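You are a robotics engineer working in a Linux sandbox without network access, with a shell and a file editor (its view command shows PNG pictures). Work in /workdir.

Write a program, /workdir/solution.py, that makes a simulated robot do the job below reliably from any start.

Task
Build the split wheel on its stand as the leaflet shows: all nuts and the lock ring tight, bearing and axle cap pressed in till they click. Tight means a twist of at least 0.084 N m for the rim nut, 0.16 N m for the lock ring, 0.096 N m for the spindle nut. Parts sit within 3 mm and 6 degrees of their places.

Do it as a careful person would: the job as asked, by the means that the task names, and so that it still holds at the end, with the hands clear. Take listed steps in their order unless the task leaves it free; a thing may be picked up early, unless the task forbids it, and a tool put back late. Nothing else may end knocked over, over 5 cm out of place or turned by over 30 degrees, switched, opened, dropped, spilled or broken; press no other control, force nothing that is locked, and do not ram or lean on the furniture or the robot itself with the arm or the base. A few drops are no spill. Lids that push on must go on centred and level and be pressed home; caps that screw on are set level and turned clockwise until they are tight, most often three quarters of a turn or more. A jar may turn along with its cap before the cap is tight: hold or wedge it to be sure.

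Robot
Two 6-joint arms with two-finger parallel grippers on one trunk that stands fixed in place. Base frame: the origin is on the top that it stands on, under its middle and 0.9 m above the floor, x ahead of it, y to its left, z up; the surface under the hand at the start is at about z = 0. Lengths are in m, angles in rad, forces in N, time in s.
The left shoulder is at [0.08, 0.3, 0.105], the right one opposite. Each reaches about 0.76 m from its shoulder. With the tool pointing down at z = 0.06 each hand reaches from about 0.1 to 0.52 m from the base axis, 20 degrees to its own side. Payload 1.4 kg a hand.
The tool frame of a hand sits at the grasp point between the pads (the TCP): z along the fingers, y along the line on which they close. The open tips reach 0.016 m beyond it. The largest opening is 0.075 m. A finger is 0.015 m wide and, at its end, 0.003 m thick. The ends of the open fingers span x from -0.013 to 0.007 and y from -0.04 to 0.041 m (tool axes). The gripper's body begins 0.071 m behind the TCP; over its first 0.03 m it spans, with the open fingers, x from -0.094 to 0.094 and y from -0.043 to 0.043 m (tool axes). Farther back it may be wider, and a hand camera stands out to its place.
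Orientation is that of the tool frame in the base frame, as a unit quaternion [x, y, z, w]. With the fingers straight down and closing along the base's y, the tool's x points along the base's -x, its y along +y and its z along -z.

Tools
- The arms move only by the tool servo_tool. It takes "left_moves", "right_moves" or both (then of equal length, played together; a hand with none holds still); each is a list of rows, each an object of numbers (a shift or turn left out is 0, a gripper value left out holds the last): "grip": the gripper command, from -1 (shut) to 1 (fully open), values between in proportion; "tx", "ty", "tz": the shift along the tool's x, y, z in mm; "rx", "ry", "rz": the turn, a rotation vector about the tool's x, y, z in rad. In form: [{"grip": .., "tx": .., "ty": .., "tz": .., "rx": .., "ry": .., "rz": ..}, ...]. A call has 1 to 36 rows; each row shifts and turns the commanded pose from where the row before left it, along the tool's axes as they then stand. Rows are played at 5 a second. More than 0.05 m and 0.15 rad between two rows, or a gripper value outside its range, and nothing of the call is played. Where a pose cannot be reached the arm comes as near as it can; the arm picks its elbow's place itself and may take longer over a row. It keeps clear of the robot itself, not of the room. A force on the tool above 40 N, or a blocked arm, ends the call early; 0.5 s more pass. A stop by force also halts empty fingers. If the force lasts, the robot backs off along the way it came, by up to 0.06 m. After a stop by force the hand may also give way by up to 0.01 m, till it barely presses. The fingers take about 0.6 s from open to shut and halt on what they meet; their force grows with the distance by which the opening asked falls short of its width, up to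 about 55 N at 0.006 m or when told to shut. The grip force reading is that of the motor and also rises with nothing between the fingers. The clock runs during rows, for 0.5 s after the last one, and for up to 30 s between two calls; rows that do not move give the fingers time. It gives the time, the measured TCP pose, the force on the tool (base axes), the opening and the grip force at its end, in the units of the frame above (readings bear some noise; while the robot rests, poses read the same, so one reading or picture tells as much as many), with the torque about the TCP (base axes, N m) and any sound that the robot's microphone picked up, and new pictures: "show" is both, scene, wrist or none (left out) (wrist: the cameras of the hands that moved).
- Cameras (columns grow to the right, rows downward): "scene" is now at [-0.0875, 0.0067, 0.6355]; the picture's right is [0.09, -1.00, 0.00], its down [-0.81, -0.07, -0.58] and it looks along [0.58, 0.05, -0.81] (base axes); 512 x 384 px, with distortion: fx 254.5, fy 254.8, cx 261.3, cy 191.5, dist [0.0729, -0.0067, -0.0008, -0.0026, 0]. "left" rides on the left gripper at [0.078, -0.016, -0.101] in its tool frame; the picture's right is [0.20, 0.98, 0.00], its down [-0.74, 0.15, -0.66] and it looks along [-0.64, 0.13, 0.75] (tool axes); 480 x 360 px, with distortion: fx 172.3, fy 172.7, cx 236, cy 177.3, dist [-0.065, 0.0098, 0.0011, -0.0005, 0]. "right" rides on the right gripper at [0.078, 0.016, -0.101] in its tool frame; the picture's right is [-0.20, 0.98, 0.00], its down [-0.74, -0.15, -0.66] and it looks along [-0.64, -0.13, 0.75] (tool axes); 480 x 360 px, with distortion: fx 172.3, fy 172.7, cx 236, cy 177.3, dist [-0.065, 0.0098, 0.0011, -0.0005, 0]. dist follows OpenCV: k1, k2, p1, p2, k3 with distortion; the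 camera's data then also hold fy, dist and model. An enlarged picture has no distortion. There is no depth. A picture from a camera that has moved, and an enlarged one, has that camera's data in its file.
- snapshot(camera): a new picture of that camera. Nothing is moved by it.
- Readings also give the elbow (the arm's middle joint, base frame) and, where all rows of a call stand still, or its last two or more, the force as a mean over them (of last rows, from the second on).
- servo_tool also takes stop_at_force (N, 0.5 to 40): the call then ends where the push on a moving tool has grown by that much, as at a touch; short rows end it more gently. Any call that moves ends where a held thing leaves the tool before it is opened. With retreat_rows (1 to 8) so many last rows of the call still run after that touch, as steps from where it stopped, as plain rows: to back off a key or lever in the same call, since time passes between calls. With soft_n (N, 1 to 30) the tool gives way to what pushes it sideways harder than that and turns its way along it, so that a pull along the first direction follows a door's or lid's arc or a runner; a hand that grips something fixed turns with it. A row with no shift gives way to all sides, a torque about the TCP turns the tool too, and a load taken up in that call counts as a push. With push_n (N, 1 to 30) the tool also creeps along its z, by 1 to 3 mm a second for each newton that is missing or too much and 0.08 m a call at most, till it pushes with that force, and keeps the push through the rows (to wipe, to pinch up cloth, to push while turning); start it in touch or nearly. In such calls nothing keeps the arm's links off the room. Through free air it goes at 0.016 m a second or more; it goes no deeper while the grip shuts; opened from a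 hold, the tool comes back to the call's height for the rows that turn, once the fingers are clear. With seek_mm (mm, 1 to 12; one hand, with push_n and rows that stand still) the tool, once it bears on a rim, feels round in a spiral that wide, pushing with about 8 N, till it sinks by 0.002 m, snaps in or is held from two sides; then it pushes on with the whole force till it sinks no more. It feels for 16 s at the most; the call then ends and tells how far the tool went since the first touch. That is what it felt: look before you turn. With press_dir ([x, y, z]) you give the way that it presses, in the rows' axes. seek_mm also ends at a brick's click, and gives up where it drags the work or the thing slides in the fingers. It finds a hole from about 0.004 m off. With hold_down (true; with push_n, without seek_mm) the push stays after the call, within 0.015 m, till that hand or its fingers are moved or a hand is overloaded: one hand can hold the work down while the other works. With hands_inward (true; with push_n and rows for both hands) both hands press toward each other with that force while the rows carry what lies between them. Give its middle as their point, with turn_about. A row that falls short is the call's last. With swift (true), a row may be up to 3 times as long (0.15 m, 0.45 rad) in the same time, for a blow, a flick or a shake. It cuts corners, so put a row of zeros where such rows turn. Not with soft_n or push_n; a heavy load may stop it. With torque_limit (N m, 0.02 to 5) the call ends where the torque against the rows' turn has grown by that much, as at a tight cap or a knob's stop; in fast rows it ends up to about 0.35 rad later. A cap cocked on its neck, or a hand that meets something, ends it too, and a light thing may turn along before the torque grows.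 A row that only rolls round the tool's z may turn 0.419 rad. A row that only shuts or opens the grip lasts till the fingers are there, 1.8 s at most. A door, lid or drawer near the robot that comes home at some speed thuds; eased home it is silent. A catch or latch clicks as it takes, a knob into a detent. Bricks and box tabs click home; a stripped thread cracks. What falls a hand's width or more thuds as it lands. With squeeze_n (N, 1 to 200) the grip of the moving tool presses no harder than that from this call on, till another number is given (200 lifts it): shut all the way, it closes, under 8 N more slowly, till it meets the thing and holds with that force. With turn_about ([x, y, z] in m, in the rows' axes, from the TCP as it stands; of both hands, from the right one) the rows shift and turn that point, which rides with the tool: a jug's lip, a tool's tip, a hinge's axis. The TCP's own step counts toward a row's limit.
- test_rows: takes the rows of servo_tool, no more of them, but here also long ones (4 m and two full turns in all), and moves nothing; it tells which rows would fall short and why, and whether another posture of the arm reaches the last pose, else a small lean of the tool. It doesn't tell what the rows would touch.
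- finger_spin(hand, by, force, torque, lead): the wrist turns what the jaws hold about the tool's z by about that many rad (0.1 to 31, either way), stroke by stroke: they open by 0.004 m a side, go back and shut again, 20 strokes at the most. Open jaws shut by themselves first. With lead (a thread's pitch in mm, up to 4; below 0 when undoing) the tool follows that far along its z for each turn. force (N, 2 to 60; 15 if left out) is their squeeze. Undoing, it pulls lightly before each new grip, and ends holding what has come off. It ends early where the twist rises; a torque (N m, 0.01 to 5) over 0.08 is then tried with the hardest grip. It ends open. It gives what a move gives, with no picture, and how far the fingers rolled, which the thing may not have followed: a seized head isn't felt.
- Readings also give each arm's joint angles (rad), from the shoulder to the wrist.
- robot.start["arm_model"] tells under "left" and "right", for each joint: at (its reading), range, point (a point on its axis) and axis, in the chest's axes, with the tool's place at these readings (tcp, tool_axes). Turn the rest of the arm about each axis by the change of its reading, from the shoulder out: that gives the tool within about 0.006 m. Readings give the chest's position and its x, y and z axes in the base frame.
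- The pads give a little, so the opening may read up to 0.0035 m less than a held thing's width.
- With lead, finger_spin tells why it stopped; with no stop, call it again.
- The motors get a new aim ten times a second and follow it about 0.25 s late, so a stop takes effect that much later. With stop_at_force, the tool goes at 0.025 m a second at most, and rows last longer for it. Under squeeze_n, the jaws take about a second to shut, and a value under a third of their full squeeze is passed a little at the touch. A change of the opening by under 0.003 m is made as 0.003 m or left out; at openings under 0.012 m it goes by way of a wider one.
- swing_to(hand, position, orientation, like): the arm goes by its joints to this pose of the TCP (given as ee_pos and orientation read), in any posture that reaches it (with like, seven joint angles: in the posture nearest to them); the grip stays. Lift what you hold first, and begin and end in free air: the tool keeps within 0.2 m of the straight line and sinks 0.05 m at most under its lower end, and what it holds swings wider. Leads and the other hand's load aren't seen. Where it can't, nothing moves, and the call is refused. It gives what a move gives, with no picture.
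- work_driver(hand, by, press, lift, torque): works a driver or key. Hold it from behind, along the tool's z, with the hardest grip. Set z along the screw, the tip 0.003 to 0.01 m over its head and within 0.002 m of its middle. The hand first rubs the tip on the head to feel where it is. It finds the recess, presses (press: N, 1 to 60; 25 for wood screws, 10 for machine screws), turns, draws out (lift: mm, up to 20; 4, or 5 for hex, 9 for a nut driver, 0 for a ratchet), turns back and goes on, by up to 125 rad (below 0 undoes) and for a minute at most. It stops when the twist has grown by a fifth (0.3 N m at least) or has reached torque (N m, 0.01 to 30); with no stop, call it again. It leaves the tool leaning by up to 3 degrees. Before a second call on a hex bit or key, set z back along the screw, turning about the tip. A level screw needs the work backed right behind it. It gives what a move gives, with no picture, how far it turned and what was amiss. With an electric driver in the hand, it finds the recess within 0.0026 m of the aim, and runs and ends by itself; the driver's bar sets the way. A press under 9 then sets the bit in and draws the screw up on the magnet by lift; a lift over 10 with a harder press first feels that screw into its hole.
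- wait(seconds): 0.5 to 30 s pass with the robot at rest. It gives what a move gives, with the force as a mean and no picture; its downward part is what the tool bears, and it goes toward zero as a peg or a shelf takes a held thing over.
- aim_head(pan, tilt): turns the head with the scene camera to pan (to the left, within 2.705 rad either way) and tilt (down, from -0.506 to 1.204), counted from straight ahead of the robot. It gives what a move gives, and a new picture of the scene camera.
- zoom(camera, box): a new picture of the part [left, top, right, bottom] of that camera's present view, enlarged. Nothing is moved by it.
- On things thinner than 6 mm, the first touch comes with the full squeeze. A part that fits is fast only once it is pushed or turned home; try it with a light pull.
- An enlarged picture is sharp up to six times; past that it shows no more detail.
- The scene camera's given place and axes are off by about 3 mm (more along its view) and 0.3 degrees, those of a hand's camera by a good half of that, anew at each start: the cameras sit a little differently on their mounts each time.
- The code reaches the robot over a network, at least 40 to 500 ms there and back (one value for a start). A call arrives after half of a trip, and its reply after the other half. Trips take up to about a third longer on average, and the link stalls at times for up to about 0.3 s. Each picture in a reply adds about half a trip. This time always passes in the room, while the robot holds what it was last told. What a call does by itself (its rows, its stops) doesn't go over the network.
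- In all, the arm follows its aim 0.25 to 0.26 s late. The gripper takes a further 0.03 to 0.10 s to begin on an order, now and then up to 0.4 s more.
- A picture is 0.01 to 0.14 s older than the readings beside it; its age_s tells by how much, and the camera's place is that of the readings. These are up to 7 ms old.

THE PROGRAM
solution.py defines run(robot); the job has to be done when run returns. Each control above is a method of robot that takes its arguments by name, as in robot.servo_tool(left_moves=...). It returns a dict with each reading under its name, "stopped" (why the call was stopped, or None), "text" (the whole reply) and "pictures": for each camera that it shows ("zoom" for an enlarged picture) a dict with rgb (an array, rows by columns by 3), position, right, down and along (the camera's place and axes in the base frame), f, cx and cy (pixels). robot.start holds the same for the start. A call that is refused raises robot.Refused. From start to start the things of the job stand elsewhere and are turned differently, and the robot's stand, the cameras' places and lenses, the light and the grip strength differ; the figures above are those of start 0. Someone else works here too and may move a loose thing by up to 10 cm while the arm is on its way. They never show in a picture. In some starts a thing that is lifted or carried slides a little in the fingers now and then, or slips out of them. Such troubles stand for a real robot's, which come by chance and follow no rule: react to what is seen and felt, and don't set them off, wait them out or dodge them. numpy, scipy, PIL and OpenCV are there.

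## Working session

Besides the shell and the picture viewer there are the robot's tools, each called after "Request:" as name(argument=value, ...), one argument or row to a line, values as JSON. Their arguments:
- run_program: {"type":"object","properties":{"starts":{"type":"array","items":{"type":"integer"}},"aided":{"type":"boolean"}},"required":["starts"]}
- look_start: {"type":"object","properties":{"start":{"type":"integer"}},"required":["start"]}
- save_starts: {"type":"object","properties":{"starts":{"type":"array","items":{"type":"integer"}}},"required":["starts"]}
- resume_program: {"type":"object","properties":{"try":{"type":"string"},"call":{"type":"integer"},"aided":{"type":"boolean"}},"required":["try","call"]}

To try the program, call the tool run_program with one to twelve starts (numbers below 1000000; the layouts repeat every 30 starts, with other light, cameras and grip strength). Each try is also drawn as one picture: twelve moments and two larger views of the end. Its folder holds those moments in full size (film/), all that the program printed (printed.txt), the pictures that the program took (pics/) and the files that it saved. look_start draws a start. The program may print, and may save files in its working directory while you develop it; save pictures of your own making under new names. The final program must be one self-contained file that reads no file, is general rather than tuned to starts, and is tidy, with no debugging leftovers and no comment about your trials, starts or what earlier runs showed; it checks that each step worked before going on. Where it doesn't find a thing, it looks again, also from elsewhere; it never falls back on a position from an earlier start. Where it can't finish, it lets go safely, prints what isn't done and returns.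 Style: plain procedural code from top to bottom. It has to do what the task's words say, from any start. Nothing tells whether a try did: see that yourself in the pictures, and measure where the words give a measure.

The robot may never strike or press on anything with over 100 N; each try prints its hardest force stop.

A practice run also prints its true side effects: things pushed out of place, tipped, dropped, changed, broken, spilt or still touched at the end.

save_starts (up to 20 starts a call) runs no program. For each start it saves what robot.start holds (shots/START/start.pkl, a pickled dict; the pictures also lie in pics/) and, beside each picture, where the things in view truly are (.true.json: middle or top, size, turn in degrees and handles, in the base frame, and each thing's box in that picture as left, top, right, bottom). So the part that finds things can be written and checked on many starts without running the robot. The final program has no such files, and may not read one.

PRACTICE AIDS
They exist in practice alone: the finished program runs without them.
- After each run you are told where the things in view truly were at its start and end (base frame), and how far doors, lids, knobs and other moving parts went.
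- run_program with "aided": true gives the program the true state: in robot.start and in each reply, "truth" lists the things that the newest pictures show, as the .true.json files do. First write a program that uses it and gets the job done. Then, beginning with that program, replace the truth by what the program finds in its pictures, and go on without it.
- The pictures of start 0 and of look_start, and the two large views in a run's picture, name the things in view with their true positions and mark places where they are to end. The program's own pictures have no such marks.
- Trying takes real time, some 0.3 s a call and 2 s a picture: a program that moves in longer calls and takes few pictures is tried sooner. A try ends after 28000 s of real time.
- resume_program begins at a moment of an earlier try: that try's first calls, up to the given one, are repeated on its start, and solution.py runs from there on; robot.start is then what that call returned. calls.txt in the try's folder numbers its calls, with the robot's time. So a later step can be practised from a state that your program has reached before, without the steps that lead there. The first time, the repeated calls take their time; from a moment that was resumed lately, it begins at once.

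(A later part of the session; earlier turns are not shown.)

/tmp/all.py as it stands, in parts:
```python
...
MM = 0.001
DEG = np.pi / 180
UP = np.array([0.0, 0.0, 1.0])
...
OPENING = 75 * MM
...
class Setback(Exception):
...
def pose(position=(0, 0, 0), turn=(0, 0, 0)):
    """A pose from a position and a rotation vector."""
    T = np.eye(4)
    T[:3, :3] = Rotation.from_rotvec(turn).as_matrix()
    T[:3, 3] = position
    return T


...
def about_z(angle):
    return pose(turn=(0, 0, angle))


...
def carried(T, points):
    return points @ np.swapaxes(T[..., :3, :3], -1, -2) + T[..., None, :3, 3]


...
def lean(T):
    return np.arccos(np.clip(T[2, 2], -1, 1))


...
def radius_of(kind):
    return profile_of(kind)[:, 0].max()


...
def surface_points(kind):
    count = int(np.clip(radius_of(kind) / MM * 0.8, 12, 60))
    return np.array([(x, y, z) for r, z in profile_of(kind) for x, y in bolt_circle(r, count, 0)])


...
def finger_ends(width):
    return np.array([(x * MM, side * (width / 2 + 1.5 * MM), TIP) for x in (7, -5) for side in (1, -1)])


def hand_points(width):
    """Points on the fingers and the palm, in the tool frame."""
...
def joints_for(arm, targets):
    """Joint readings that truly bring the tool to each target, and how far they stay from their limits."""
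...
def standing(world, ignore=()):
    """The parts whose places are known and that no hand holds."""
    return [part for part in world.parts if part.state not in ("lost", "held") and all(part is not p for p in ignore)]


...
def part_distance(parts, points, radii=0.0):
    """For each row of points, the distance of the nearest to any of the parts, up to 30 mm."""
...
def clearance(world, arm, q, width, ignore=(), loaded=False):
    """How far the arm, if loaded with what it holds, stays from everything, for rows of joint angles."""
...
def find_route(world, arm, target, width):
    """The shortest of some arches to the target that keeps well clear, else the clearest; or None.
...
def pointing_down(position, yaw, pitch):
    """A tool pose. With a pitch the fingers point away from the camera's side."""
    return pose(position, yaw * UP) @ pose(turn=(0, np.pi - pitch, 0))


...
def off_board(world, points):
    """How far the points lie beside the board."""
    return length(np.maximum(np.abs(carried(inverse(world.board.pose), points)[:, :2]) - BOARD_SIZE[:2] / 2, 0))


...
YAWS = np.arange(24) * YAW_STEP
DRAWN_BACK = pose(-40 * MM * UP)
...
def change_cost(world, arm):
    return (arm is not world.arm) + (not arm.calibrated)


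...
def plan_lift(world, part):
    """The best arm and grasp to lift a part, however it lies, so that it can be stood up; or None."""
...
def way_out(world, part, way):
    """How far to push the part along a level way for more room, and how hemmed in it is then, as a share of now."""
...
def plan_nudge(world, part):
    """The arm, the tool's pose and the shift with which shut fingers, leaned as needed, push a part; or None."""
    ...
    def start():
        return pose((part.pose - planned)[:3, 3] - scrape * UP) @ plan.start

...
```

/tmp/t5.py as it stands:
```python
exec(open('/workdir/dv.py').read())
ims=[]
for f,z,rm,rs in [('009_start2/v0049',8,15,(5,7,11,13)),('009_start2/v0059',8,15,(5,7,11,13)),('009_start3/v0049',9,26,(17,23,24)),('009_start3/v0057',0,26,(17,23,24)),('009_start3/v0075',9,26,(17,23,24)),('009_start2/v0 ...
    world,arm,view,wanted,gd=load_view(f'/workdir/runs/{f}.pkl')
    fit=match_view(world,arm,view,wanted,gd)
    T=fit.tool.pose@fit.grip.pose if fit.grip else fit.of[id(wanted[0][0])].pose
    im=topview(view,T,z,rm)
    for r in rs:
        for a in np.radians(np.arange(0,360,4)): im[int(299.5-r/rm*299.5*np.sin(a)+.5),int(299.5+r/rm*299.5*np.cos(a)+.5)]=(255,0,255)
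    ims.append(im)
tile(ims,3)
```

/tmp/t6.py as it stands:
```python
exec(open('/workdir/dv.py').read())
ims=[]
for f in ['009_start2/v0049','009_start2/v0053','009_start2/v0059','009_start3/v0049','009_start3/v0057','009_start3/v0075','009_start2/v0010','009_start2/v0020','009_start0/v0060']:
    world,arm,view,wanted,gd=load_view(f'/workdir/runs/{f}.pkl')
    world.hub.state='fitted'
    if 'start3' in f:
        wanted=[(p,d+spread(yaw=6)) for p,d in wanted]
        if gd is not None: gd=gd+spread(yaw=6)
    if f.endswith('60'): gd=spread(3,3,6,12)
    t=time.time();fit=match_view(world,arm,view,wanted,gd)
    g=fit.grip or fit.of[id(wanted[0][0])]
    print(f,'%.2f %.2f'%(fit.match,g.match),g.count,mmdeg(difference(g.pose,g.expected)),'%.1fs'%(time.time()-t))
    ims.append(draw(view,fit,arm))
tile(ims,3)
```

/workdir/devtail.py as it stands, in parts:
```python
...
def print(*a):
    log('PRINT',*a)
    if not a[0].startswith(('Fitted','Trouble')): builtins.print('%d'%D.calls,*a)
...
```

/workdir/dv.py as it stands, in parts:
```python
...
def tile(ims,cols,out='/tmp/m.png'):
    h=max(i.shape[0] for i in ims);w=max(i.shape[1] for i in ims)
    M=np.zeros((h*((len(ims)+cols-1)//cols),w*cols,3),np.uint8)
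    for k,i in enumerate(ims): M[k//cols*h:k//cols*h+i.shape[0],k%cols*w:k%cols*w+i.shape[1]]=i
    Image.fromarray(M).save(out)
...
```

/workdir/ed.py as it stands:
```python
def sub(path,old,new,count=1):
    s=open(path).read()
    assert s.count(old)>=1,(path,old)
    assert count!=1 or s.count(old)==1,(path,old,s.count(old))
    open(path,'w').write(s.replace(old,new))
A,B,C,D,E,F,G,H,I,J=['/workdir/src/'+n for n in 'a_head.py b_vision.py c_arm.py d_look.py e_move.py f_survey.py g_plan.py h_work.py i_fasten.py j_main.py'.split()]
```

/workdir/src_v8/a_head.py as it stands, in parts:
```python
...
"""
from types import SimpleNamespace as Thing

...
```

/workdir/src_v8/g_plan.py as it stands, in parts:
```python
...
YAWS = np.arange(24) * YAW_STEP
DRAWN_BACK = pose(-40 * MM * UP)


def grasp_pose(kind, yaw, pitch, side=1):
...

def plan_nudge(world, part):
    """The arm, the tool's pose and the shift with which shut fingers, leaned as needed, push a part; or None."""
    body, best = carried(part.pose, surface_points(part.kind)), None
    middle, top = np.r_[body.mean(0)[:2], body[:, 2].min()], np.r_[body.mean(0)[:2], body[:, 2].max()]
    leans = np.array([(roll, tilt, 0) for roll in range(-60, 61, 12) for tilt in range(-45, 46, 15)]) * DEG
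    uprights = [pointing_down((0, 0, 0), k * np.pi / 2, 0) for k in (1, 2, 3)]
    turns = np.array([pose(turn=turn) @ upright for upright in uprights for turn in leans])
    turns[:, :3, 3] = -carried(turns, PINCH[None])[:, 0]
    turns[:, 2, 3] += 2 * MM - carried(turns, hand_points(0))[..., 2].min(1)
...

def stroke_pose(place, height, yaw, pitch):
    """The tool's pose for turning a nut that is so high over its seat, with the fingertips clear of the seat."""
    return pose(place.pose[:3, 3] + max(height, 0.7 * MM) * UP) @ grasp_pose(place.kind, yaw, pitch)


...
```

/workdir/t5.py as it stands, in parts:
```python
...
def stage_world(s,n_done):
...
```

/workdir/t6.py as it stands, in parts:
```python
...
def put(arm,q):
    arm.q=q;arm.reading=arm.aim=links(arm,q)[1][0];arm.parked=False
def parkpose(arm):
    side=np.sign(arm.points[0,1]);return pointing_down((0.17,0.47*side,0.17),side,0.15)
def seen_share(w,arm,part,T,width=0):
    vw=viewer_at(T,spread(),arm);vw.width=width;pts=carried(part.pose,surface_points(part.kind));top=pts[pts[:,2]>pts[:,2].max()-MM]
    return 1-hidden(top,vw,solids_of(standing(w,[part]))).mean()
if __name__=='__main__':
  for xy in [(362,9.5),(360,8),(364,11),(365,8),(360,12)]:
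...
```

```bash
cd /workdir && ls runs | cut -c1-3 | uniq -c | tr '\n' ' '; echo; for d in runs/01[3-8]_* runs/022_*; do f=$d/log.txt; [ -f $f ] || f=$d/printed.txt; t=$(grep -h "Trouble" $f | sed 's/.*Trouble with the //' | uniq -c | tr -s ' ' | tr '\n' ';' | cut -c1-260); [ -n "$t" ] && echo "$(basename $d):$t"; done; for d in runs/01[3-7]_*; do awk -v d=$(basename $d) '/Trouble/{t=1} t&&/ find /&&!/False/{print d,$0; t=0}' $d/log.txt 2>/dev/null| cut -c1-170; done
```

```text
      1 002       1 003       1 004       1 005       1 006       3 007       1 008       4 009      12 010      12 011       1 012       4 013      12 014      12 015      12 016      12 017      12 018      12 022 
013_start0: 7 rim nut: it is not where it was.;
013_start1: 6 rim nut: it is not where it was.;
013_start2: 7 rim nut: it is not where it was.;
013_start3: 6 rim nut: it is not where it was.;
014_start1: 1 spacer tube: the pose was out of reach.;
014_start10: 4 rim washer: it slipped out of the fingers.; 2 rim nut: it slipped out of the fingers.;
014_start11: 1 rim washer: it slipped out of the fingers.; 1 disc spacer: it slipped out of the fingers.; 1 spacer tube: it slipped out of the fingers.; 1 hub bearing: it slipped out of the fingers.; 1 hub bearing: it is not where it was.;
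014_start4: 1 spindle nut: it is not where it was.;
014_start5: 1 outer rim: it slipped out of the fingers.; 1 spacer tube: it slipped out of the fingers.; 1 axle spacer: it is not where it was.; 6 axle spacer: it can't be reached.; 3 wide washer: it has not gone down to its place.;
014_start6: 1 tyre: it is not where it was.;
014_start8: 1 spindle nut: it slipped out of the fingers.; 1 tyre: it slipped out of the fingers.; 1 outer rim: it slipped out of the fingers.; 1 disc spacer: it slipped out of the fingers.; 1 brake rotor: it slipped out of the fingers.; 1 lock ring: it slipped out of th
014_start9: 1 spacer tube: it slipped out of the fingers.; 1 hub bearing: it slipped out of the fingers.; 1 axle spacer: it slipped out of the fingers.; 1 wide washer: it slipped out of the fingers.; 1 spindle nut: it slipped out of the fingers.; 1 axle cap: it slipped o
015_start0: 6 hub bearing: it is not where it was.; 3 spindle nut: it is not where it was.;
015_start1: 1 tyre: it is not where it was.; 1 rim nut: it is not where it was.; 1 rim nut: it can't be reached.; 1 rim nut: it is not where it was.; 1 rim nut: it can't be reached.; 1 rim nut: it is not where it was.; 1 rim nut: it can't be reached.; 1 rim nut: it is no
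015_start10: 1 spindle nut: it is not where it was.; 3 hub bearing: it slipped out of the fingers.; 3 axle spacer: it slipped out of the fingers.;
015_start11: 3 spindle nut: it slipped out of the fingers.; 3 spacer tube: it slipped out of the fingers.;
015_start2: 2 tyre: there is no free way for the arm.; 6 disc spacer: there is no room to put it down.; 3 right hand: there is no room to put it down.;
015_start3: 1 rim washer: it is not where it was.; 6 rim washer: it can't be reached.; 4 spindle nut: there is no free way for the arm.;
015_start4: 2 lock ring: there is no room to put it down.; 1 lock ring: there is no free way for the arm.; 1 spindle nut: it is not where it was.;
015_start5: 2 tyre: it slipped out of the fingers.; 2 outer rim: it slipped out of the fingers.; 3 disc spacer: it slipped out of the fingers.;
015_start6: 2 brake rotor: it slipped out of the fingers.; 1 lock ring: it slipped out of the fingers.; 1 lock ring: it is not where it was.; 1 lock ring: it slipped out of the fingers.; 1 spacer tube: it slipped out of the fingers.; 1 spacer tube: it is not where it was
015_start7: 3 rim washer: it slipped out of the fingers.; 2 wide washer: it slipped out of the fingers.;
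015_start8: 2 rim nut: it slipped out of the fingers.; 6 rim nut: it can't be reached.; 3 rim nut: it slipped out of the fingers.;
015_start9: 3 axle cap: it slipped out of the fingers.; 1 wide washer: it slipped out of the fingers.; 1 wide washer: it can't be reached.; 3 wide washer: it is not where it was.; 1 wide washer: the fingers did not get hold of it.; 3 wide washer: it is not where it was.;
016_start30: 1 tyre: it is not where it was.;
016_start31: 1 hub bearing: it is not where it was.;
016_start33: 1 brake rotor: it slipped out of the fingers.;
016_start35: 1 spindle nut: it slipped out of the fingers.;
016_start38: 1 spindle nut: it is not where it was.; 1 spindle nut: the fingers did not get hold of it.;
016_start39: 1 rim washer: it is not where it was.;
016_start41: 2 rim nut: it is not where it was.;
017_start12: 1 brake rotor: it does not sit on its place.;
017_start15: 1 brake rotor: it does not sit on its place.;
017_start18: 1 brake rotor: it does not sit on its place.;
017_start9: 1 brake rotor: it does not sit on its place.;
018_start21: 1 rim nut: it is not where it was.;
018_start24: 1 tyre: it is not where it was.; 1 lock ring: it slipped out of the fingers.;
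022_start117: 1 rim nut: it is not where it was.;
022_start131: 2 rim nut: it is not where it was.; 8 rim nut: there is no free way for the arm.; 3 left hand: there is no free way for the arm.;
022_start143: 2 spacer tube: it does not go down to its place.;
022_start144: 1 tyre: it is not where it was.;
022_start150: 1 tyre: it is not where it was.;
022_start152: 2 spacer tube: its place can't be reached with this grip.;
022_start159: 1 rim nut: it is not where it was.;
022_start27: 1 rim washer: it slipped out of the fingers.; 2 rim washer: it is not where it was.;
013_start0  164  256.1  find rim nut [399.6 -13.3 11.7] yaw 2 lean 3 TRUTH [402.0 -18.0 14.0] t0 y-90.0 2.5s
013_start0  237  409.4  find rim nut [359.5 -14.9 9.0] yaw 0 lean 0 TRUTH [360.0 -18.0 14.0] t0 y-90.0 0.4s
013_start0  255  429.9  find rim nut [359.6 -14.6 9.0] yaw -0 lean 0 TRUTH [360.0 -18.0 14.0] t0 y-90.0 0.8s
013_start0  274  460.6  find rim nut [359.6 -14.6 9.0] yaw 0 lean 0 TRUTH [360.0 -18.0 14.0] t0 y-90.0 1.1s
013_start0  290  486.2  find rim nut [359.6 -14.6 9.0] yaw 0 lean 0 TRUTH [360.0 -18.0 14.0] t0 y-90.0 0.8s
013_start0  295  502.2  find rim nut [359.4 -14.6 9.0] yaw 2 lean 0 TRUTH [360.0 -18.0 14.0] t0 y-90.0 3.2s
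013_start1  414  762.2  find rim nut [360.2 -15.9 9.0] yaw 1 lean 0 TRUTH [360.0 -18.0 14.0] t0 y-90.0 0.4s
013_start1  432  780.5  find rim nut [360.1 -16.0 9.0] yaw -1 lean 0 TRUTH [360.0 -18.0 14.0] t0 y-90.0 0.6s
013_start1  451  811.3  find rim nut [360.0 -16.0 9.0] yaw -1 lean 0 TRUTH [360.0 -18.0 14.0] t0 y-90.0 0.8s
013_start1  469  839.6  find rim nut [360.1 -16.0 9.0] yaw -1 lean 0 TRUTH [360.0 -18.0 14.0] t0 y-90.0 0.7s
013_start1  488  871.6  find rim nut [360.1 -16.0 9.0] yaw -1 lean 0 TRUTH [360.0 -18.0 14.0] t0 y-90.0 0.8s
013_start2  244  449.6  find rim nut [343.5 -159.4 9.0] yaw -12 lean 0 TRUTH [340.0 -159.0 14.0] t0 y-101.0 0.4s
013_start2  376  750.8  find rim nut [363.7 -17.9 9.0] yaw 1 lean 0 TRUTH [360.0 -18.0 14.0] t0 y-90.0 0.3s
013_start2  392  766.6  find rim nut [363.5 -17.9 9.0] yaw -0 lean 0 TRUTH [278.0 57.0 75.0] t0 y-58.0 0.9s
013_start2  397  784.4  find rim nut [363.7 -17.9 9.0] yaw 1 lean 0 TRUTH [360.0 -18.0 14.0] t0 y-90.0 0.3s
013_start2  415  803.2  find rim nut [363.5 -17.9 9.0] yaw -0 lean 0 TRUTH [278.0 57.0 75.0] t0 y-58.0 0.9s
013_start2  434  838.2  find rim nut [363.5 -17.9 9.0] yaw -0 lean 0 TRUTH [278.0 57.0 75.0] t0 y-58.0 0.8s
013_start3  154  251.7  find rim nut [360.2 -10.3 9.0] yaw 2 lean 0 TRUTH [360.0 -18.0 14.0] t0 y-90.0 1.6s
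013_start3  172  271.1  find rim nut [359.9 -10.0 9.0] yaw 1 lean 0 TRUTH [402.0 -18.0 14.0] t0 y-90.0 0.9s
013_start3  179  291.6  find rim nut [360.2 -10.2 9.0] yaw 1 lean 0 TRUTH [360.0 -18.0 14.0] t0 y-90.0 1.7s
013_start3  197  310.7  find rim nut [359.9 -10.0 9.0] yaw 1 lean 0 TRUTH [402.0 -18.0 14.0] t0 y-90.0 0.5s
013_start3  202  325.7  find rim nut [360.2 -10.2 9.0] yaw 2 lean 0 TRUTH [360.0 -18.0 14.0] t0 y-90.0 0.4s
014_start10   98  181.4  find rim washer [393.3 421.1 17.7] yaw -0 lean 0 TRUTH [392.0 422.0 19.0] t0 y-90.0 0.2s
014_start10  127  227.2  find rim washer [272.9 421.0 18.1] yaw -0 lean 0 TRUTH [272.0 422.0 19.0] t0 y-94.0 0.2s
014_start10  156  272.8  find rim washer [312.1 421.0 17.7] yaw -0 lean 0 TRUTH [311.0 422.0 19.0] t0 y-89.0 0.3s
014_start10  183  313.9  find rim washer [352.2 420.5 17.9] yaw -0 lean 0 TRUTH [351.0 422.0 19.0] t0 y-90.0 0.3s
014_start10  214  363.7  find rim nut [360.3 -17.6 9.0] yaw 1 lean 0 TRUTH [358.0 -16.0 14.0] t0 y-90.0 0.4s
014_start10  291  525.1  find rim nut [402.0 -17.2 9.0] yaw 1 lean 0 TRUTH [400.0 -16.0 14.0] t0 y-90.0 0.5s
014_start11   98  189.6  find rim washer [317.2 289.8 9.0] yaw -0 lean 0 TRUTH [317.0 288.0 10.0] t0 y-129.0 0.4s
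014_start11  134  252.5  find disc spacer [275.3 44.8 67.8] yaw -0 lean 0 TRUTH [275.0 45.0 72.0] t0 y-41.0 0.3s
014_start11  174  324.7  find spacer tube [284.6 -135.2 17.0] yaw 42 lean 90 TRUTH [298.0 -122.0 17.0] t90 y-51.0 1.0s
014_start11  259  527.4  find hub bearing [223.7 99.7 76.1] yaw 153 lean 90 TRUTH [311.0 1.0 13.0] t0 y-152.0 5.1s
014_start4   35   67.9  find spindle nut [224.5 41.5 9.0] yaw -1 lean 0 TRUTH  1.3s
014_start5   70  134.3  find outer rim [352.7 -171.0 9.0] yaw -0 lean 0 TRUTH [350.0 -171.0 19.0] t0 y-90.0 0.6s
014_start5  225  421.5  find spacer tube [241.6 -156.3 9.0] yaw -0 lean 0 TRUTH [240.0 -158.0 28.0] t0 y-97.0 0.3s
014_start5  291  553.4  find axle spacer [313.2 -3.1 9.0] yaw -0 lean 0 TRUTH [311.0 -4.0 14.0] t0 y-89.0 0.4s
014_start5  305  565.4  find axle spacer [313.4 -3.4 9.0] yaw -0 lean 0 TRUTH [311.0 -4.0 14.0] t0 y-89.0 0.7s
014_start5  320  578.8  find axle spacer [313.4 -3.3 9.0] yaw -0 lean 0 TRUTH [311.0 -4.0 14.0] t0 y-89.0 0.7s
014_start5  334  591.6  find axle spacer [313.4 -3.3 9.0] yaw -0 lean 0 TRUTH [311.0 -4.0 14.0] t0 y-89.0 0.7s
014_start5  349  604.7  find axle spacer [313.4 -3.3 9.0] yaw -0 lean 0 TRUTH [311.0 -4.0 14.0] t0 y-89.0 0.7s
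014_start5  363  617.4  find axle spacer [313.5 -3.3 9.0] yaw -0 lean 0 TRUTH [311.0 -4.0 14.0] t0 y-89.0 0.7s
014_start6   37   74.0  find tyre [292.8 274.8 9.0] yaw -0 lean 0 TRUTH [290.0 272.0 28.0] t0 y-90.0 0.3s
014_start8   31   71.3  find spindle nut [216.9 112.7 9.0] yaw -0 lean 0 TRUTH [219.0 116.0 14.0] t0 y-90.0 0.4s
014_start8   56  120.5  find tyre [324.8 296.7 9.0] yaw -0 lean 0 TRUTH [326.0 300.0 28.0] t0 y-88.0 0.3s
014_start8   94  192.4  find outer rim [344.5 -172.3 9.0] yaw -0 lean 0 TRUTH [347.0 -168.0 19.0] t0 y-91.0 0.3s
014_start8  131  260.4  find disc spacer [241.4 -11.6 9.0] yaw -0 lean 0 TRUTH [243.0 -9.0 13.0] t0 y-90.0 0.2s
014_start8  167  331.3  find brake rotor [254.6 -276.0 18.6] yaw -1 lean 12 TRUTH [258.0 -272.0 25.0] t12 y-86.0 1.1s
014_start8  199  394.1  find lock ring [241.5 -82.3 9.0] yaw 6 lean 0 TRUTH [244.0 -80.0 14.0] t0 y-90.0 0.4s
014_start8  262  529.5  find spacer tube [237.4 -159.5 9.0] yaw -0 lean 0 TRUTH [239.0 -158.0 28.0] t0 y-95.0 0.3s
014_start8  314  622.8  find hub bearing [304.4 -25.8 9.0] yaw -0 lean 0 TRUTH [306.0 -23.0 13.0] t0 y-90.0 0.9s
014_start9   68  121.2  find spacer tube [249.3 -162.2 9.0] yaw -0 lean 0 TRUTH [240.0 -157.0 28.0] t0 y-90.0 0.2s
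014_start9  117  193.7  find hub bearing [318.2 -27.8 9.0] yaw -0 lean 0 TRUTH [308.0 -23.0 13.0] t0 y-90.0 1.0s
014_start9  168  285.1  find axle spacer [318.2 -73.6 9.0] yaw -0 lean 0 TRUTH [309.0 -69.0 14.0] t0 y-92.0 0.2s
014_start9  201  331.1  find wide washer [240.3 171.4 18.4] yaw -0 lean 0 TRUTH [230.0 176.0 20.0] t0 y-90.0 0.2s
014_start9  232  375.0  find spindle nut [243.0 378.4 9.0] yaw 30 lean 0 TRUTH  0.4s
014_start9  321  540.5  find axle cap [412.6 180.8 9.0] yaw -0 lean 0 TRUTH  0.6s
015_start0  146  252.0  find hub bearing [237.4 -156.1 22.1] yaw 102 lean 90 TRUTH  1.8s
015_start0  162  270.5  find hub bearing [236.6 -154.0 24.3] yaw 66 lean 90 TRUTH  2.8s
015_start0  167  287.0  find hub bearing [275.2 -90.8 24.1] yaw 151 lean 91 TRUTH  1.1s
015_start0  183  304.8  find hub bearing [237.8 -154.6 22.0] yaw 65 lean 90 TRUTH  3.5s
015_start0  200  333.4  find hub bearing [236.6 -154.1 24.3] yaw 66 lean 90 TRUTH  3.6s
015_start0  216  360.9  find spindle nut [218.2 116.7 9.0] yaw 1 lean 0 TRUTH  1.5s
015_start0  240  410.6  find spindle nut [211.9 74.7 9.0] yaw 0 lean 0 TRUTH  1.2s
015_start0  258  445.5  find spindle nut [211.9 74.7 9.0] yaw 0 lean 0 TRUTH  1.4s
015_start0  275  475.5  find spindle nut [211.9 74.8 9.0] yaw 0 lean 0 TRUTH  1.5s
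015_start1   57  111.6  find tyre [289.5 298.6 9.0] yaw -0 lean 0 TRUTH [288.0 297.0 28.0] t0 y-90.0 0.3s
015_start1  101  177.3  find rim nut [365.5 7.3 9.0] yaw 28 lean 0 TRUTH [365.0 5.0 14.0] t0 y-60.0 0.4s
015_start1  115  188.8  find rim nut [402.5 -22.7 15.5] yaw 83 lean 90 TRUTH [402.0 -18.0 14.0] t0 y-90.0 2.2s
015_start1  120  207.4  find rim nut [365.4 7.2 9.0] yaw 28 lean 0 TRUTH [365.0 5.0 14.0] t0 y-60.0 0.4s
015_start1  134  219.3  find rim nut [362.2 -19.4 15.4] yaw 92 lean 90 TRUTH [360.0 -18.0 14.0] t0 y-90.0 1.9s
015_start1  144  243.5  find rim nut [365.5 7.6 9.0] yaw 26 lean 0 TRUTH [365.0 5.0 14.0] t0 y-60.0 0.9s
015_start1  158  256.4  find rim nut [403.6 -19.6 15.4] yaw 91 lean 90 TRUTH [402.0 -18.0 14.0] t0 y-90.0 1.9s
015_start1  163  275.3  find rim nut [365.6 7.5 9.0] yaw -30 lean 0 TRUTH [365.0 5.0 14.0] t0 y-60.0 0.4s
015_start1  177  286.1  find rim nut [404.2 -63.7 15.4] yaw 87 lean 90 TRUTH [402.0 -62.0 14.0] t0 y-90.0 2.8s
015_start1  182  305.2  find rim nut [395.8 -21.0 11.4] yaw -11 lean 2 TRUTH [402.0 -18.0 14.0] t0 y-90.0 3.6s
015_start1  208  343.5  find rim nut [365.7 7.1 9.0] yaw 6 lean 0 TRUTH [365.0 5.0 14.0] t0 y-60.0 1.7s
015_start1  223  355.8  find rim nut [365.7 7.1 9.0] yaw 6 lean 0 TRUTH [365.0 5.0 14.0] t0 y-60.0 1.3s
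015_start1  237  367.3  find axle cap [396.8 -52.2 20.4] yaw -92 lean 84 TRUTH  3.3s
015_start1  254  403.8  find axle cap [396.6 -66.6 20.3] yaw 79 lean 96 TRUTH  3.2s
015_start1  270  439.6  find axle cap [396.5 -66.7 20.3] yaw 80 lean 95 TRUTH  3.7s
015_start1  287  479.2  find axle cap [396.8 -52.2 20.4] yaw -92 lean 85 TRUTH  3.8s
015_start10   35   68.4  find spindle nut [277.9 178.0 9.0] yaw 11 lean 0 TRUTH  1.7s
015_start10   93  178.6  find hub bearing [286.3 -48.6 9.0] yaw -0 lean 0 TRUTH  0.9s
015_start10  117  206.0  find hub bearing [285.8 -26.7 9.0] yaw -0 lean 0 TRUTH  0.9s
015_start10  130  235.5  find hub bearing [282.8 -27.9 9.0] yaw -0 lean 0 TRUTH  0.2s
015_start10  157  281.9  find axle spacer [309.0 -74.2 9.0] yaw -0 lean 0 TRUTH [307.0 -73.0 14.0] t0 y-90.0 0.3s
015_start10  181  309.5  find axle spacer [310.9 -66.5 9.0] yaw -0 lean 0 TRUTH [309.0 -65.0 14.0] t0 y-89.0 0.8s
015_start10  194  338.0  find axle spacer [308.3 -66.3 9.0] yaw -0 lean 0 TRUTH [307.0 -65.0 14.0] t0 y-89.0 0.9s
015_start11   66  134.6  find spindle nut [232.5 382.9 9.0] yaw 29 lean 0 TRUTH  0.5s
015_start11   92  163.1  find spindle nut [230.0 385.8 9.0] yaw 23 lean 0 TRUTH  1.3s
015_start11  103  186.3  find spindle nut [231.1 385.2 9.0] yaw -29 lean 0 TRUTH  0.5s
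015_start11  134  242.5  find spacer tube [239.1 -158.1 9.0] yaw -0 lean 0 TRUTH [239.0 -158.0 28.0] t0 y-91.0 0.3s
015_start11  158  272.1  find spacer tube [260.0 -207.4 17.0] yaw 113 lean 90 TRUTH [252.0 -190.0 17.0] t90 y-157.0 3.2s
015_start11  185  338.8  find spacer tube [259.0 214.0 9.0] yaw -0 lean 0 TRUTH [259.0 214.0 28.0] t180 y40.0 2.6s
015_start2  105  207.0  find disc spacer [285.6 1.8 9.0] yaw -0 lean 0 TRUTH [282.0 2.0 13.0] t0 y-105.0 0.6s
015_start3  112  203.8  find rim washer [321.9 9.8 9.0] yaw -0 lean 0 TRUTH [322.0 2.0 10.0] t0 y125.0 1.0s
015_start3  143  265.7  find rim washer [482.0 -299.4 1.3] yaw 1 lean 14 TRUTH [335.0 -8.0 10.0] t0 y115.0 1.9s
015_start3  157  274.5  find rim washer [335.6 -0.47 9.0] yaw -0 lean 0 TRUTH [335.0 -8.0 10.0] t0 y115.0 1.6s
015_start3  172  291.4  find rim washer [335.6 -0.47 9.0] yaw -0 lean 0 TRUTH [335.0 -8.0 10.0] t0 y115.0 1.8s
015_start3  186  305.3  find rim washer [335.6 -0.47 9.0] yaw -0 lean 0 TRUTH [335.0 -8.0 10.0] t0 y115.0 1.8s
015_start3  189  317.1  find rim washer [488.2 -310.8 0.00] yaw -0 lean 0 TRUTH [335.0 -8.0 10.0] t0 y115.0 2.1s
015_start3  203  326.1  find axle spacer [250.7 35.4 9.0] yaw -0 lean 0 TRUTH [259.0 27.0 14.0] t0 y165.0 0.9s
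015_start3  272  487.4  find spindle nut [221.3 108.5 9.0] yaw -0 lean 0 TRUTH  1.7s
015_start4  109  219.1  find lock ring [292.1 176.2 9.0] yaw -5 lean 0 TRUTH [293.0 183.0 14.0] t0 y91.0 0.9s
015_start4  144  291.8  find hub bearing [346.0 -6.5 9.0] yaw -0 lean 0 TRUTH  0.9s
015_start4  208  431.1  find spindle nut [207.5 92.0 9.0] yaw 6 lean 0 TRUTH  1.4s
015_start5   47   98.8  find tyre [317.7 299.4 9.0] yaw -0 lean 0 TRUTH [315.0 298.0 28.0] t0 y-90.0 0.3s
015_start5   71  126.2  find tyre [310.4 303.9 9.0] yaw -0 lean 0 TRUTH [307.0 303.0 28.0] t0 y-91.0 1.0s
015_start5  105  189.9  find outer rim [348.2 -168.7 9.0] yaw -1 lean 0 TRUTH [347.0 -170.0 19.0] t0 y-90.0 0.2s
015_start5  133  225.4  find outer rim [347.4 -161.1 9.0] yaw -0 lean 0 TRUTH [346.0 -162.0 19.0] t0 y-90.0 0.9s
015_start5  172  300.9  find disc spacer [247.2 -7.3 9.0] yaw -0 lean 0 TRUTH [245.0 -8.0 13.0] t0 y-90.0 0.2s
015_start5  196  331.2  find disc spacer [246.3 -4.5 9.0] yaw -0 lean 0 TRUTH [244.0 -6.0 13.0] t0 y-89.0 0.6s
015_start5  209  363.8  find disc spacer [253.5 -14.2 9.0] yaw -0 lean 0 TRUTH [251.0 -15.0 13.0] t0 y-89.0 0.2s
015_start6   45   75.5  find brake rotor [265.4 -269.9 18.1] yaw -0 lean 12 TRUTH [260.0 -271.0 25.0] t12 y-88.0 2.4s
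015_start6  123  292.0  find lock ring [247.1 -78.0 9.0] yaw -5 lean 0 TRUTH [244.0 -82.0 14.0] t0 y-90.0 0.3s
015_start6  139  308.0  find lock ring [245.7 -108.4 9.0] yaw 5 lean 0 TRUTH [243.0 -112.0 14.0] t0 y-91.0 1.2s
015_start6  154  339.9  find lock ring [245.6 -108.0 9.0] yaw 5 lean 0 TRUTH [242.0 -112.0 14.0] t0 y-91.0 0.3s
015_start6  185  388.1  find spacer tube [270.9 -190.3 18.7] yaw 127 lean 88 TRUTH [257.0 -180.0 17.0] t90 y-144.0 5.3s
015_start6  203  411.4  find spacer tube [271.9 -191.9 17.0] yaw 126 lean 90 TRUTH [257.0 -180.0 17.0] t90 y-144.0 2.0s
015_start6  215  438.6  find spacer tube [272.2 -188.5 16.5] yaw 127 lean 90 TRUTH [256.0 -176.0 17.0] t90 y-143.0 6.7s
015_start7   33   72.6  find rim washer [370.1 421.2 9.0] yaw -0 lean 0 TRUTH [371.0 419.0 10.0] t180 y-80.0 1.6s
015_start7   58  103.8  find rim washer [334.8 413.5 9.0] yaw -0 lean 0 TRUTH [336.0 411.0 10.0] t0 y105.0 1.4s
015_start7   72  134.3  find rim washer [299.2 402.6 9.0] yaw -0 lean 0 TRUTH [301.0 400.0 10.0] t0 y104.0 0.5s
015_start7  100  185.3  find wide washer [229.3 178.1 18.0] yaw -0 lean 0 TRUTH [230.0 177.0 20.0] t0 y-90.0 0.4s
015_start7  124  214.0  find wide washer [253.3 156.7 9.0] yaw -0 lean 0 TRUTH [254.0 155.0 11.0] t0 y-90.0 2.2s
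015_start8   68  148.3  find rim nut [398.9 -19.2 9.0] yaw 1 lean 0 TRUTH [400.0 -16.0 14.0] t0 y-88.0 0.4s
015_start8   92  176.4  find rim nut [414.4 0.28 15.5] yaw 17 lean 90 TRUTH [421.0 5.0 16.0] t90 y-77.0 1.2s
015_start8  107  198.0  find rim nut [414.4 0.28 15.5] yaw 16 lean 90 TRUTH [421.0 5.0 16.0] t90 y-77.0 1.6s
015_start8  121  220.8  find rim nut [414.4 0.40 15.5] yaw 10 lean 90 TRUTH [421.0 5.0 16.0] t90 y-77.0 1.4s
015_start8  136  243.5  find rim nut [414.5 0.32 15.5] yaw 17 lean 90 TRUTH [421.0 5.0 16.0] t90 y-77.0 2.7s
015_start8  150  269.1  find rim nut [414.4 0.41 15.5] yaw 10 lean 90 TRUTH [421.0 5.0 16.0] t90 y-77.0 1.6s
015_start8  165  293.1  find rim nut [414.4 0.41 15.5] yaw 9 lean 90 TRUTH [421.0 5.0 16.0] t90 y-77.0 2.1s
015_start8  182  345.2  find rim nut [358.6 -20.4 9.0] yaw 1 lean 0 TRUTH [361.0 -17.0 14.0] t0 y-90.0 0.4s
015_start8  206  376.5  find rim nut [374.5 -24.9 9.0] yaw -6 lean 0 TRUTH [360.0 -62.0 14.0] t0 y-90.0 1.0s
015_start8  225  422.8  find rim nut [373.8 -20.7 9.0] yaw -8 lean 0 TRUTH [376.0 -18.0 14.0] t180 y-157.0 0.5s
015_start9   68  126.4  find axle cap [376.7 193.1 9.0] yaw -0 lean 0 TRUTH  0.5s
015_start9   92  154.4  find axle cap [282.0 225.9 9.0] yaw -0 lean 0 TRUTH  0.6s
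015_start9  105  176.3  find axle cap [281.4 226.6 9.0] yaw -0 lean 0 TRUTH  0.3s
015_start9  132  215.5  find wide washer [254.3 120.7 18.0] yaw -0 lean 0 TRUTH [199.0 175.0 8.0] t148 y-87.0 1.7s
015_start9  146  226.9  find wide washer [207.3 169.5 13.5] yaw -0 lean 0 TRUTH [199.0 175.0 8.0] t148 y-87.0 1.7s
015_start9  163  247.0  find wide washer [207.3 169.5 13.5] yaw -0 lean 0 TRUTH [199.0 175.0 8.0] t148 y-87.0 2.5s
015_start9  179  267.0  find wide washer [207.3 169.5 13.5] yaw -0 lean 0 TRUTH [199.0 175.0 8.0] t148 y-87.0 2.6s
015_start9  196  288.9  find wide washer [321.2 86.7 106.2] yaw 0 lean 7 TRUTH [199.0 175.0 8.0] t148 y-87.0 2.5s
015_start9  217  317.4  find wide washer [207.3 169.5 13.5] yaw -0 lean 0 TRUTH [199.0 175.0 8.0] t148 y-87.0 2.7s
015_start9  234  339.9  find wide washer [207.2 169.5 13.5] yaw -0 lean 0 TRUTH [199.0 175.0 8.0] t148 y-87.0 2.5s
015_start9  250  360.4  find wide washer [207.2 169.5 13.5] yaw -0 lean 0 TRUTH [199.0 175.0 8.0] t148 y-87.0 2.4s
016_start30   39   68.3  find tyre [295.0 292.0 9.0] yaw -0 lean 0 TRUTH [294.0 291.0 28.0] t0 y-90.0 0.2s
016_start31  603 1338.6  find hub bearing [368.5 -79.0 9.0] yaw -0 lean 0 TRUTH [370.0 -78.0 13.0] t0 y-88.0 1.6s
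016_start33  470  969.2  find brake rotor [332.1 -161.3 9.0] yaw -0 lean 0 TRUTH [330.0 -165.0 14.0] t0 y-73.0 1.2s
016_start35   29   46.9  find spindle nut [216.4 120.8 9.0] yaw 2 lean 0 TRUTH [219.0 116.0 14.0] t0 y-88.0 0.4s
016_start38   23   40.4  find spindle nut [245.9 137.2 9.0] yaw 1 lean 0 TRUTH [240.0 136.0 14.0] t0 y-89.0 0.6s
016_start38   56   93.0  find spindle nut [248.5 145.9 9.0] yaw 1 lean 0 TRUTH  1.4s
016_start39   49   84.3  find rim washer [390.2 421.0 18.0] yaw -0 lean 0 TRUTH [392.0 422.0 19.0] t0 y-90.0 1.9s
016_start41  319  575.4  find rim nut [355.4 -28.9 15.4] yaw 113 lean 90 TRUTH [354.0 -25.0 14.0] t0 y-99.0 2.1s
016_start41  341  610.4  find rim nut [354.4 -20.9 9.0] yaw -5 lean 0 TRUTH [354.0 -25.0 14.0] t0 y-99.0 1.0s
```

```bash
cd /workdir && export OMP_NUM_THREADS=1 OPENBLAS_NUM_THREADS=1 && cat > cov3.py <<'E'
"""coverage of moved parts. usage: cov3.py STEP az,az.. r,r.."""
from t6 import *
def verdict(step,xy,clear=True):
    w,p,pl=stage_world(131,step)
    if clear:
        for o in w.parts:
            if o.state=='loose' and o is not p and o.kind in('rim nut',p.kind): o.state='lost'
    p.pose=pose(np.r_[xy,.009],(0,0,np.random.default_rng(int(xy[0]*1e4)).uniform(0,1)));out=''
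    if off_board(w,p.pose[None,:3,3])[0]>0 or xy[0]+radius_of(p.kind)>0.4265 or part_distance(standing(w,[p]),carried(p.pose,surface_points(p.kind))[None])[0]<2*MM: return ''
    for k in range(3):
        if plan_lift(w,p): return out+'L'
        n=plan_nudge(w,p)
        if not n: return out+'X'
        a=n.arm;T=n.start@DRAWN_BACK;s=seen_share(w,a,p,T);put(a,joints_for(a,parkpose(a))[0][0]);a.width=OPENING
        there=find_route(w,a,T,OPENING) is not None
        out+='%s%.0f%s%s>'%(a.name[0],180-lean(T)/DEG,'b'*(s<0.3),'!'*(not there));p.pose=pose(n.shift)@p.pose
    return out
if __name__=='__main__':
    step=int(sys.argv[1]);AZ,RS=([float(x) for x in a.split(',')] for a in sys.argv[2:4]);print('    '+''.join('%-16d'%r for r in RS))
    for az in AZ: print('%3d '%az+''.join('%-16s'%verdict(step,np.array([.314,.092])+r*MM*np.array([np.cos(az*DEG),np.sin(az*DEG)])) for r in RS),flush=True)
E
time python3 cov3.py 9 -90,-75,-60,-45,-35,-25 92,96,100,105,112,120,130
```

```text
    92              96              100             105             112             120             130             Traceback (most recent call last):
  File "/workdir/cov3.py", line 20, in <module>
    for az in AZ: print('%3d '%az+''.join('%-16s'%verdict(step,np.array([.314,.092])+r*MM*np.array([np.cos(az*DEG),np.sin(az*DEG)])) for r in RS),flush=True)
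                                  ~~~~~~~^^^^^^^^^^^^^^^^^^^^^^^^^^^^^^^^^^^^^^^^^^^^^^^^^^^^^^^^^^^^^^^^^^^^^^^^^^^^^^^^^^^^^^^^^^^^^^^^^^^^^^^^
  File "/workdir/cov3.py", line 20, in <genexpr>
    for az in AZ: print('%3d '%az+''.join('%-16s'%verdict(step,np.array([.314,.092])+r*MM*np.array([np.cos(az*DEG),np.sin(az*DEG)])) for r in RS),flush=True)
                                                  ~~~~~~~^^^^^^^^^^^^^^^^^^^^^^^^^^^^^^^^^^^^^^^^^^^^^^^^^^^^^^^^^^^^^^^^^^^^^^^^^^^
  File "/workdir/cov3.py", line 16, in verdict
    out+='%s%.0f%s%s>'%(a.name[0],180-lean(T)/DEG,'b'*(s<0.3),'!'*(not there));p.pose=pose(n.shift)@p.pose
                                                  ~~~^^~~~~~~
TypeError: can't multiply sequence by non-int of type 'numpy.bool'

real	0m4.112s
user	0m3.809s
sys	0m0.269s
```

```bash
cd /workdir && export OMP_NUM_THREADS=1 OPENBLAS_NUM_THREADS=1 && sed -i "s/'b'\*(s<0.3)/'b'*int(s<0.3)/" cov3.py && time python3 cov3.py 9 -90,-75,-60,-45,-35,-25 92,96,100,105,112,120,130
```

```text
    92              96              100             105             112             120             130             
-90 r39>L                                                                                                           
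-75 X               X               r39>L           r50>L           L               L               L               
-60 l75b!>L         r28>r45>L       l66b>L          r47>L           L               L               L               
-45 X               X               X               r45>L           r45>L           L               L               
-35 X               X               X               X               X               r32>L                           
-25 X               X               X               X               X                                               
real	1m37.914s
user	1m31.533s
sys	0m6.363s
```

```bash
cd /workdir && export OMP_NUM_THREADS=1 OPENBLAS_NUM_THREADS=1 && python3 - <<'E'
exec(open('ed.py').read())
s=open(G).read();a=s.index('def plan_nudge');b=s.index('def stroke_pose')
s=s[:a]+'''def nudge_poses():
    """Poses of shut fingers, leaned in all ways, with their lowest corner at the origin; and what each lean costs."""
    leans = np.array([(roll, tilt, 0) for roll in range(-60, 61, 12) for tilt in range(-45, 46, 15)]) * DEG
    turns = np.array([pose(turn=turn) @ pointing_down((0, 0, 0), yaw, 0) for yaw in YAWS[::6] for turn in leans])
    ends = carried(turns, finger_ends(0))
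    lowest = ends[..., 2:] < ends[..., 2:].min(1, keepdims=True) + MM
    turns[:, :3, 3] = -(ends * lowest).sum(1) / lowest.sum(1)
    return turns, np.tile(np.abs(leans) @ [2, 4, 0], 4)


def plan_nudge(world, part):
    """The best way for shut fingers to push a part from behind, or else to drag it by its top; or None."""
    body, others, best = carried(part.pose, surface_points(part.kind)), standing(world, [part]), None
    middle, top = np.r_[body.mean(0)[:2], body[:, 2].min()], np.r_[body.mean(0)[:2], body[:, 2].max()]
    turns, lean_costs = nudge_poses()
    hand = carried(turns, hand_points(0))
    front = np.where(hand[..., 2] < top[2] - middle[2], hand[..., 0], -np.inf).max(1)
    ways = [(yaw, *way_out(world, part, about_z(yaw)[:3, 0])) for yaw in YAWS]
    for drags, (yaw, shift, crowding) in product((False, True), ways):
        way = about_z(yaw)[:3, 0]
        starts = pose(top + DRAG * way if drags else middle + 3 * MM * UP, yaw * UP) @ turns
        if not drags:
            starts[:, :3, 3] -= (((middle - body) @ way).max() + 4 * MM + front[:, None]) * way
        ends = pose(shift + 4 * MM * way) @ starts
        eyes = {arm.name: carried(starts @ DRAWN_BACK, arm.mount[None, :3, 3]) for arm in world.arms}
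        for arm in world.arms if crowding < 0.8 else []:
            blind = part_distance(others, top + np.linspace(0.05, 1, 30)[:, None] * (eyes[arm.name] - top)) < 0
            costs = 10 * crowding + lean_costs + change_cost(world, arm) + 6 * blind + 4 * drags
            for poses in (starts, ends, (starts + ends) / 2, starts @ DRAWN_BACK, ends @ DRAWN_BACK):
                open_to = costs < (best.cost if best else np.inf)
                if open_to.any():
                    q, room = joints_for(arm, poses[open_to])
                    free = (room > 0.03) & (clearance(world, arm, q, 0, [part]) > 1.5 * MM)
                    costs[open_to] += np.where(free, np.exp(-room.clip(0) / 0.06), np.inf)
            k = np.argmin(costs)
            if costs[k] < (best.cost if best else np.inf):
                best = Thing(cost=costs[k], arm=arm, start=starts[k], shift=(ends - starts)[k, :3, 3], drags=drags,
                             blind=blind[k])
    return best


'''+s[b:]
s=s.replace("DRAWN_BACK = pose(-40 * MM * UP)\n","DRAWN_BACK = pose(-40 * MM * UP)\nDRAG = 0.0\n")
open(G,'w').write(s)
sub(A,"from types import","from itertools import product\nfrom types import")
E
sed -i "s/'%s%.0f%s%s>'%(a.name\[0\]/'%s%.0f%s%s>'%(a.name[0]+'d'*n.drags/" cov3.py;  time python3 cov3.py 9 -90,-75,-60,-45,-35,-25 92,96,100,105,112,120,130
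```

```text
    92              96              100             105             112             120             130             
-90 r36>L                                                                                                           
-75 r50>L           r48>L           r36>L           r48>L           L               L               L               
-60 r57>r45>L       rd60>L          ld50>L          ld12>L          L               L               L               
-45 X               rd58>L          rd58>L          ld0>L           r45>L           L               L               
-35 X               X               X               rd45>L          ld19>L          ld12>L                          
-25 X               X               X               X               rd32>L                                          
real	3m9.708s
user	2m53.988s
sys	0m15.004s
```

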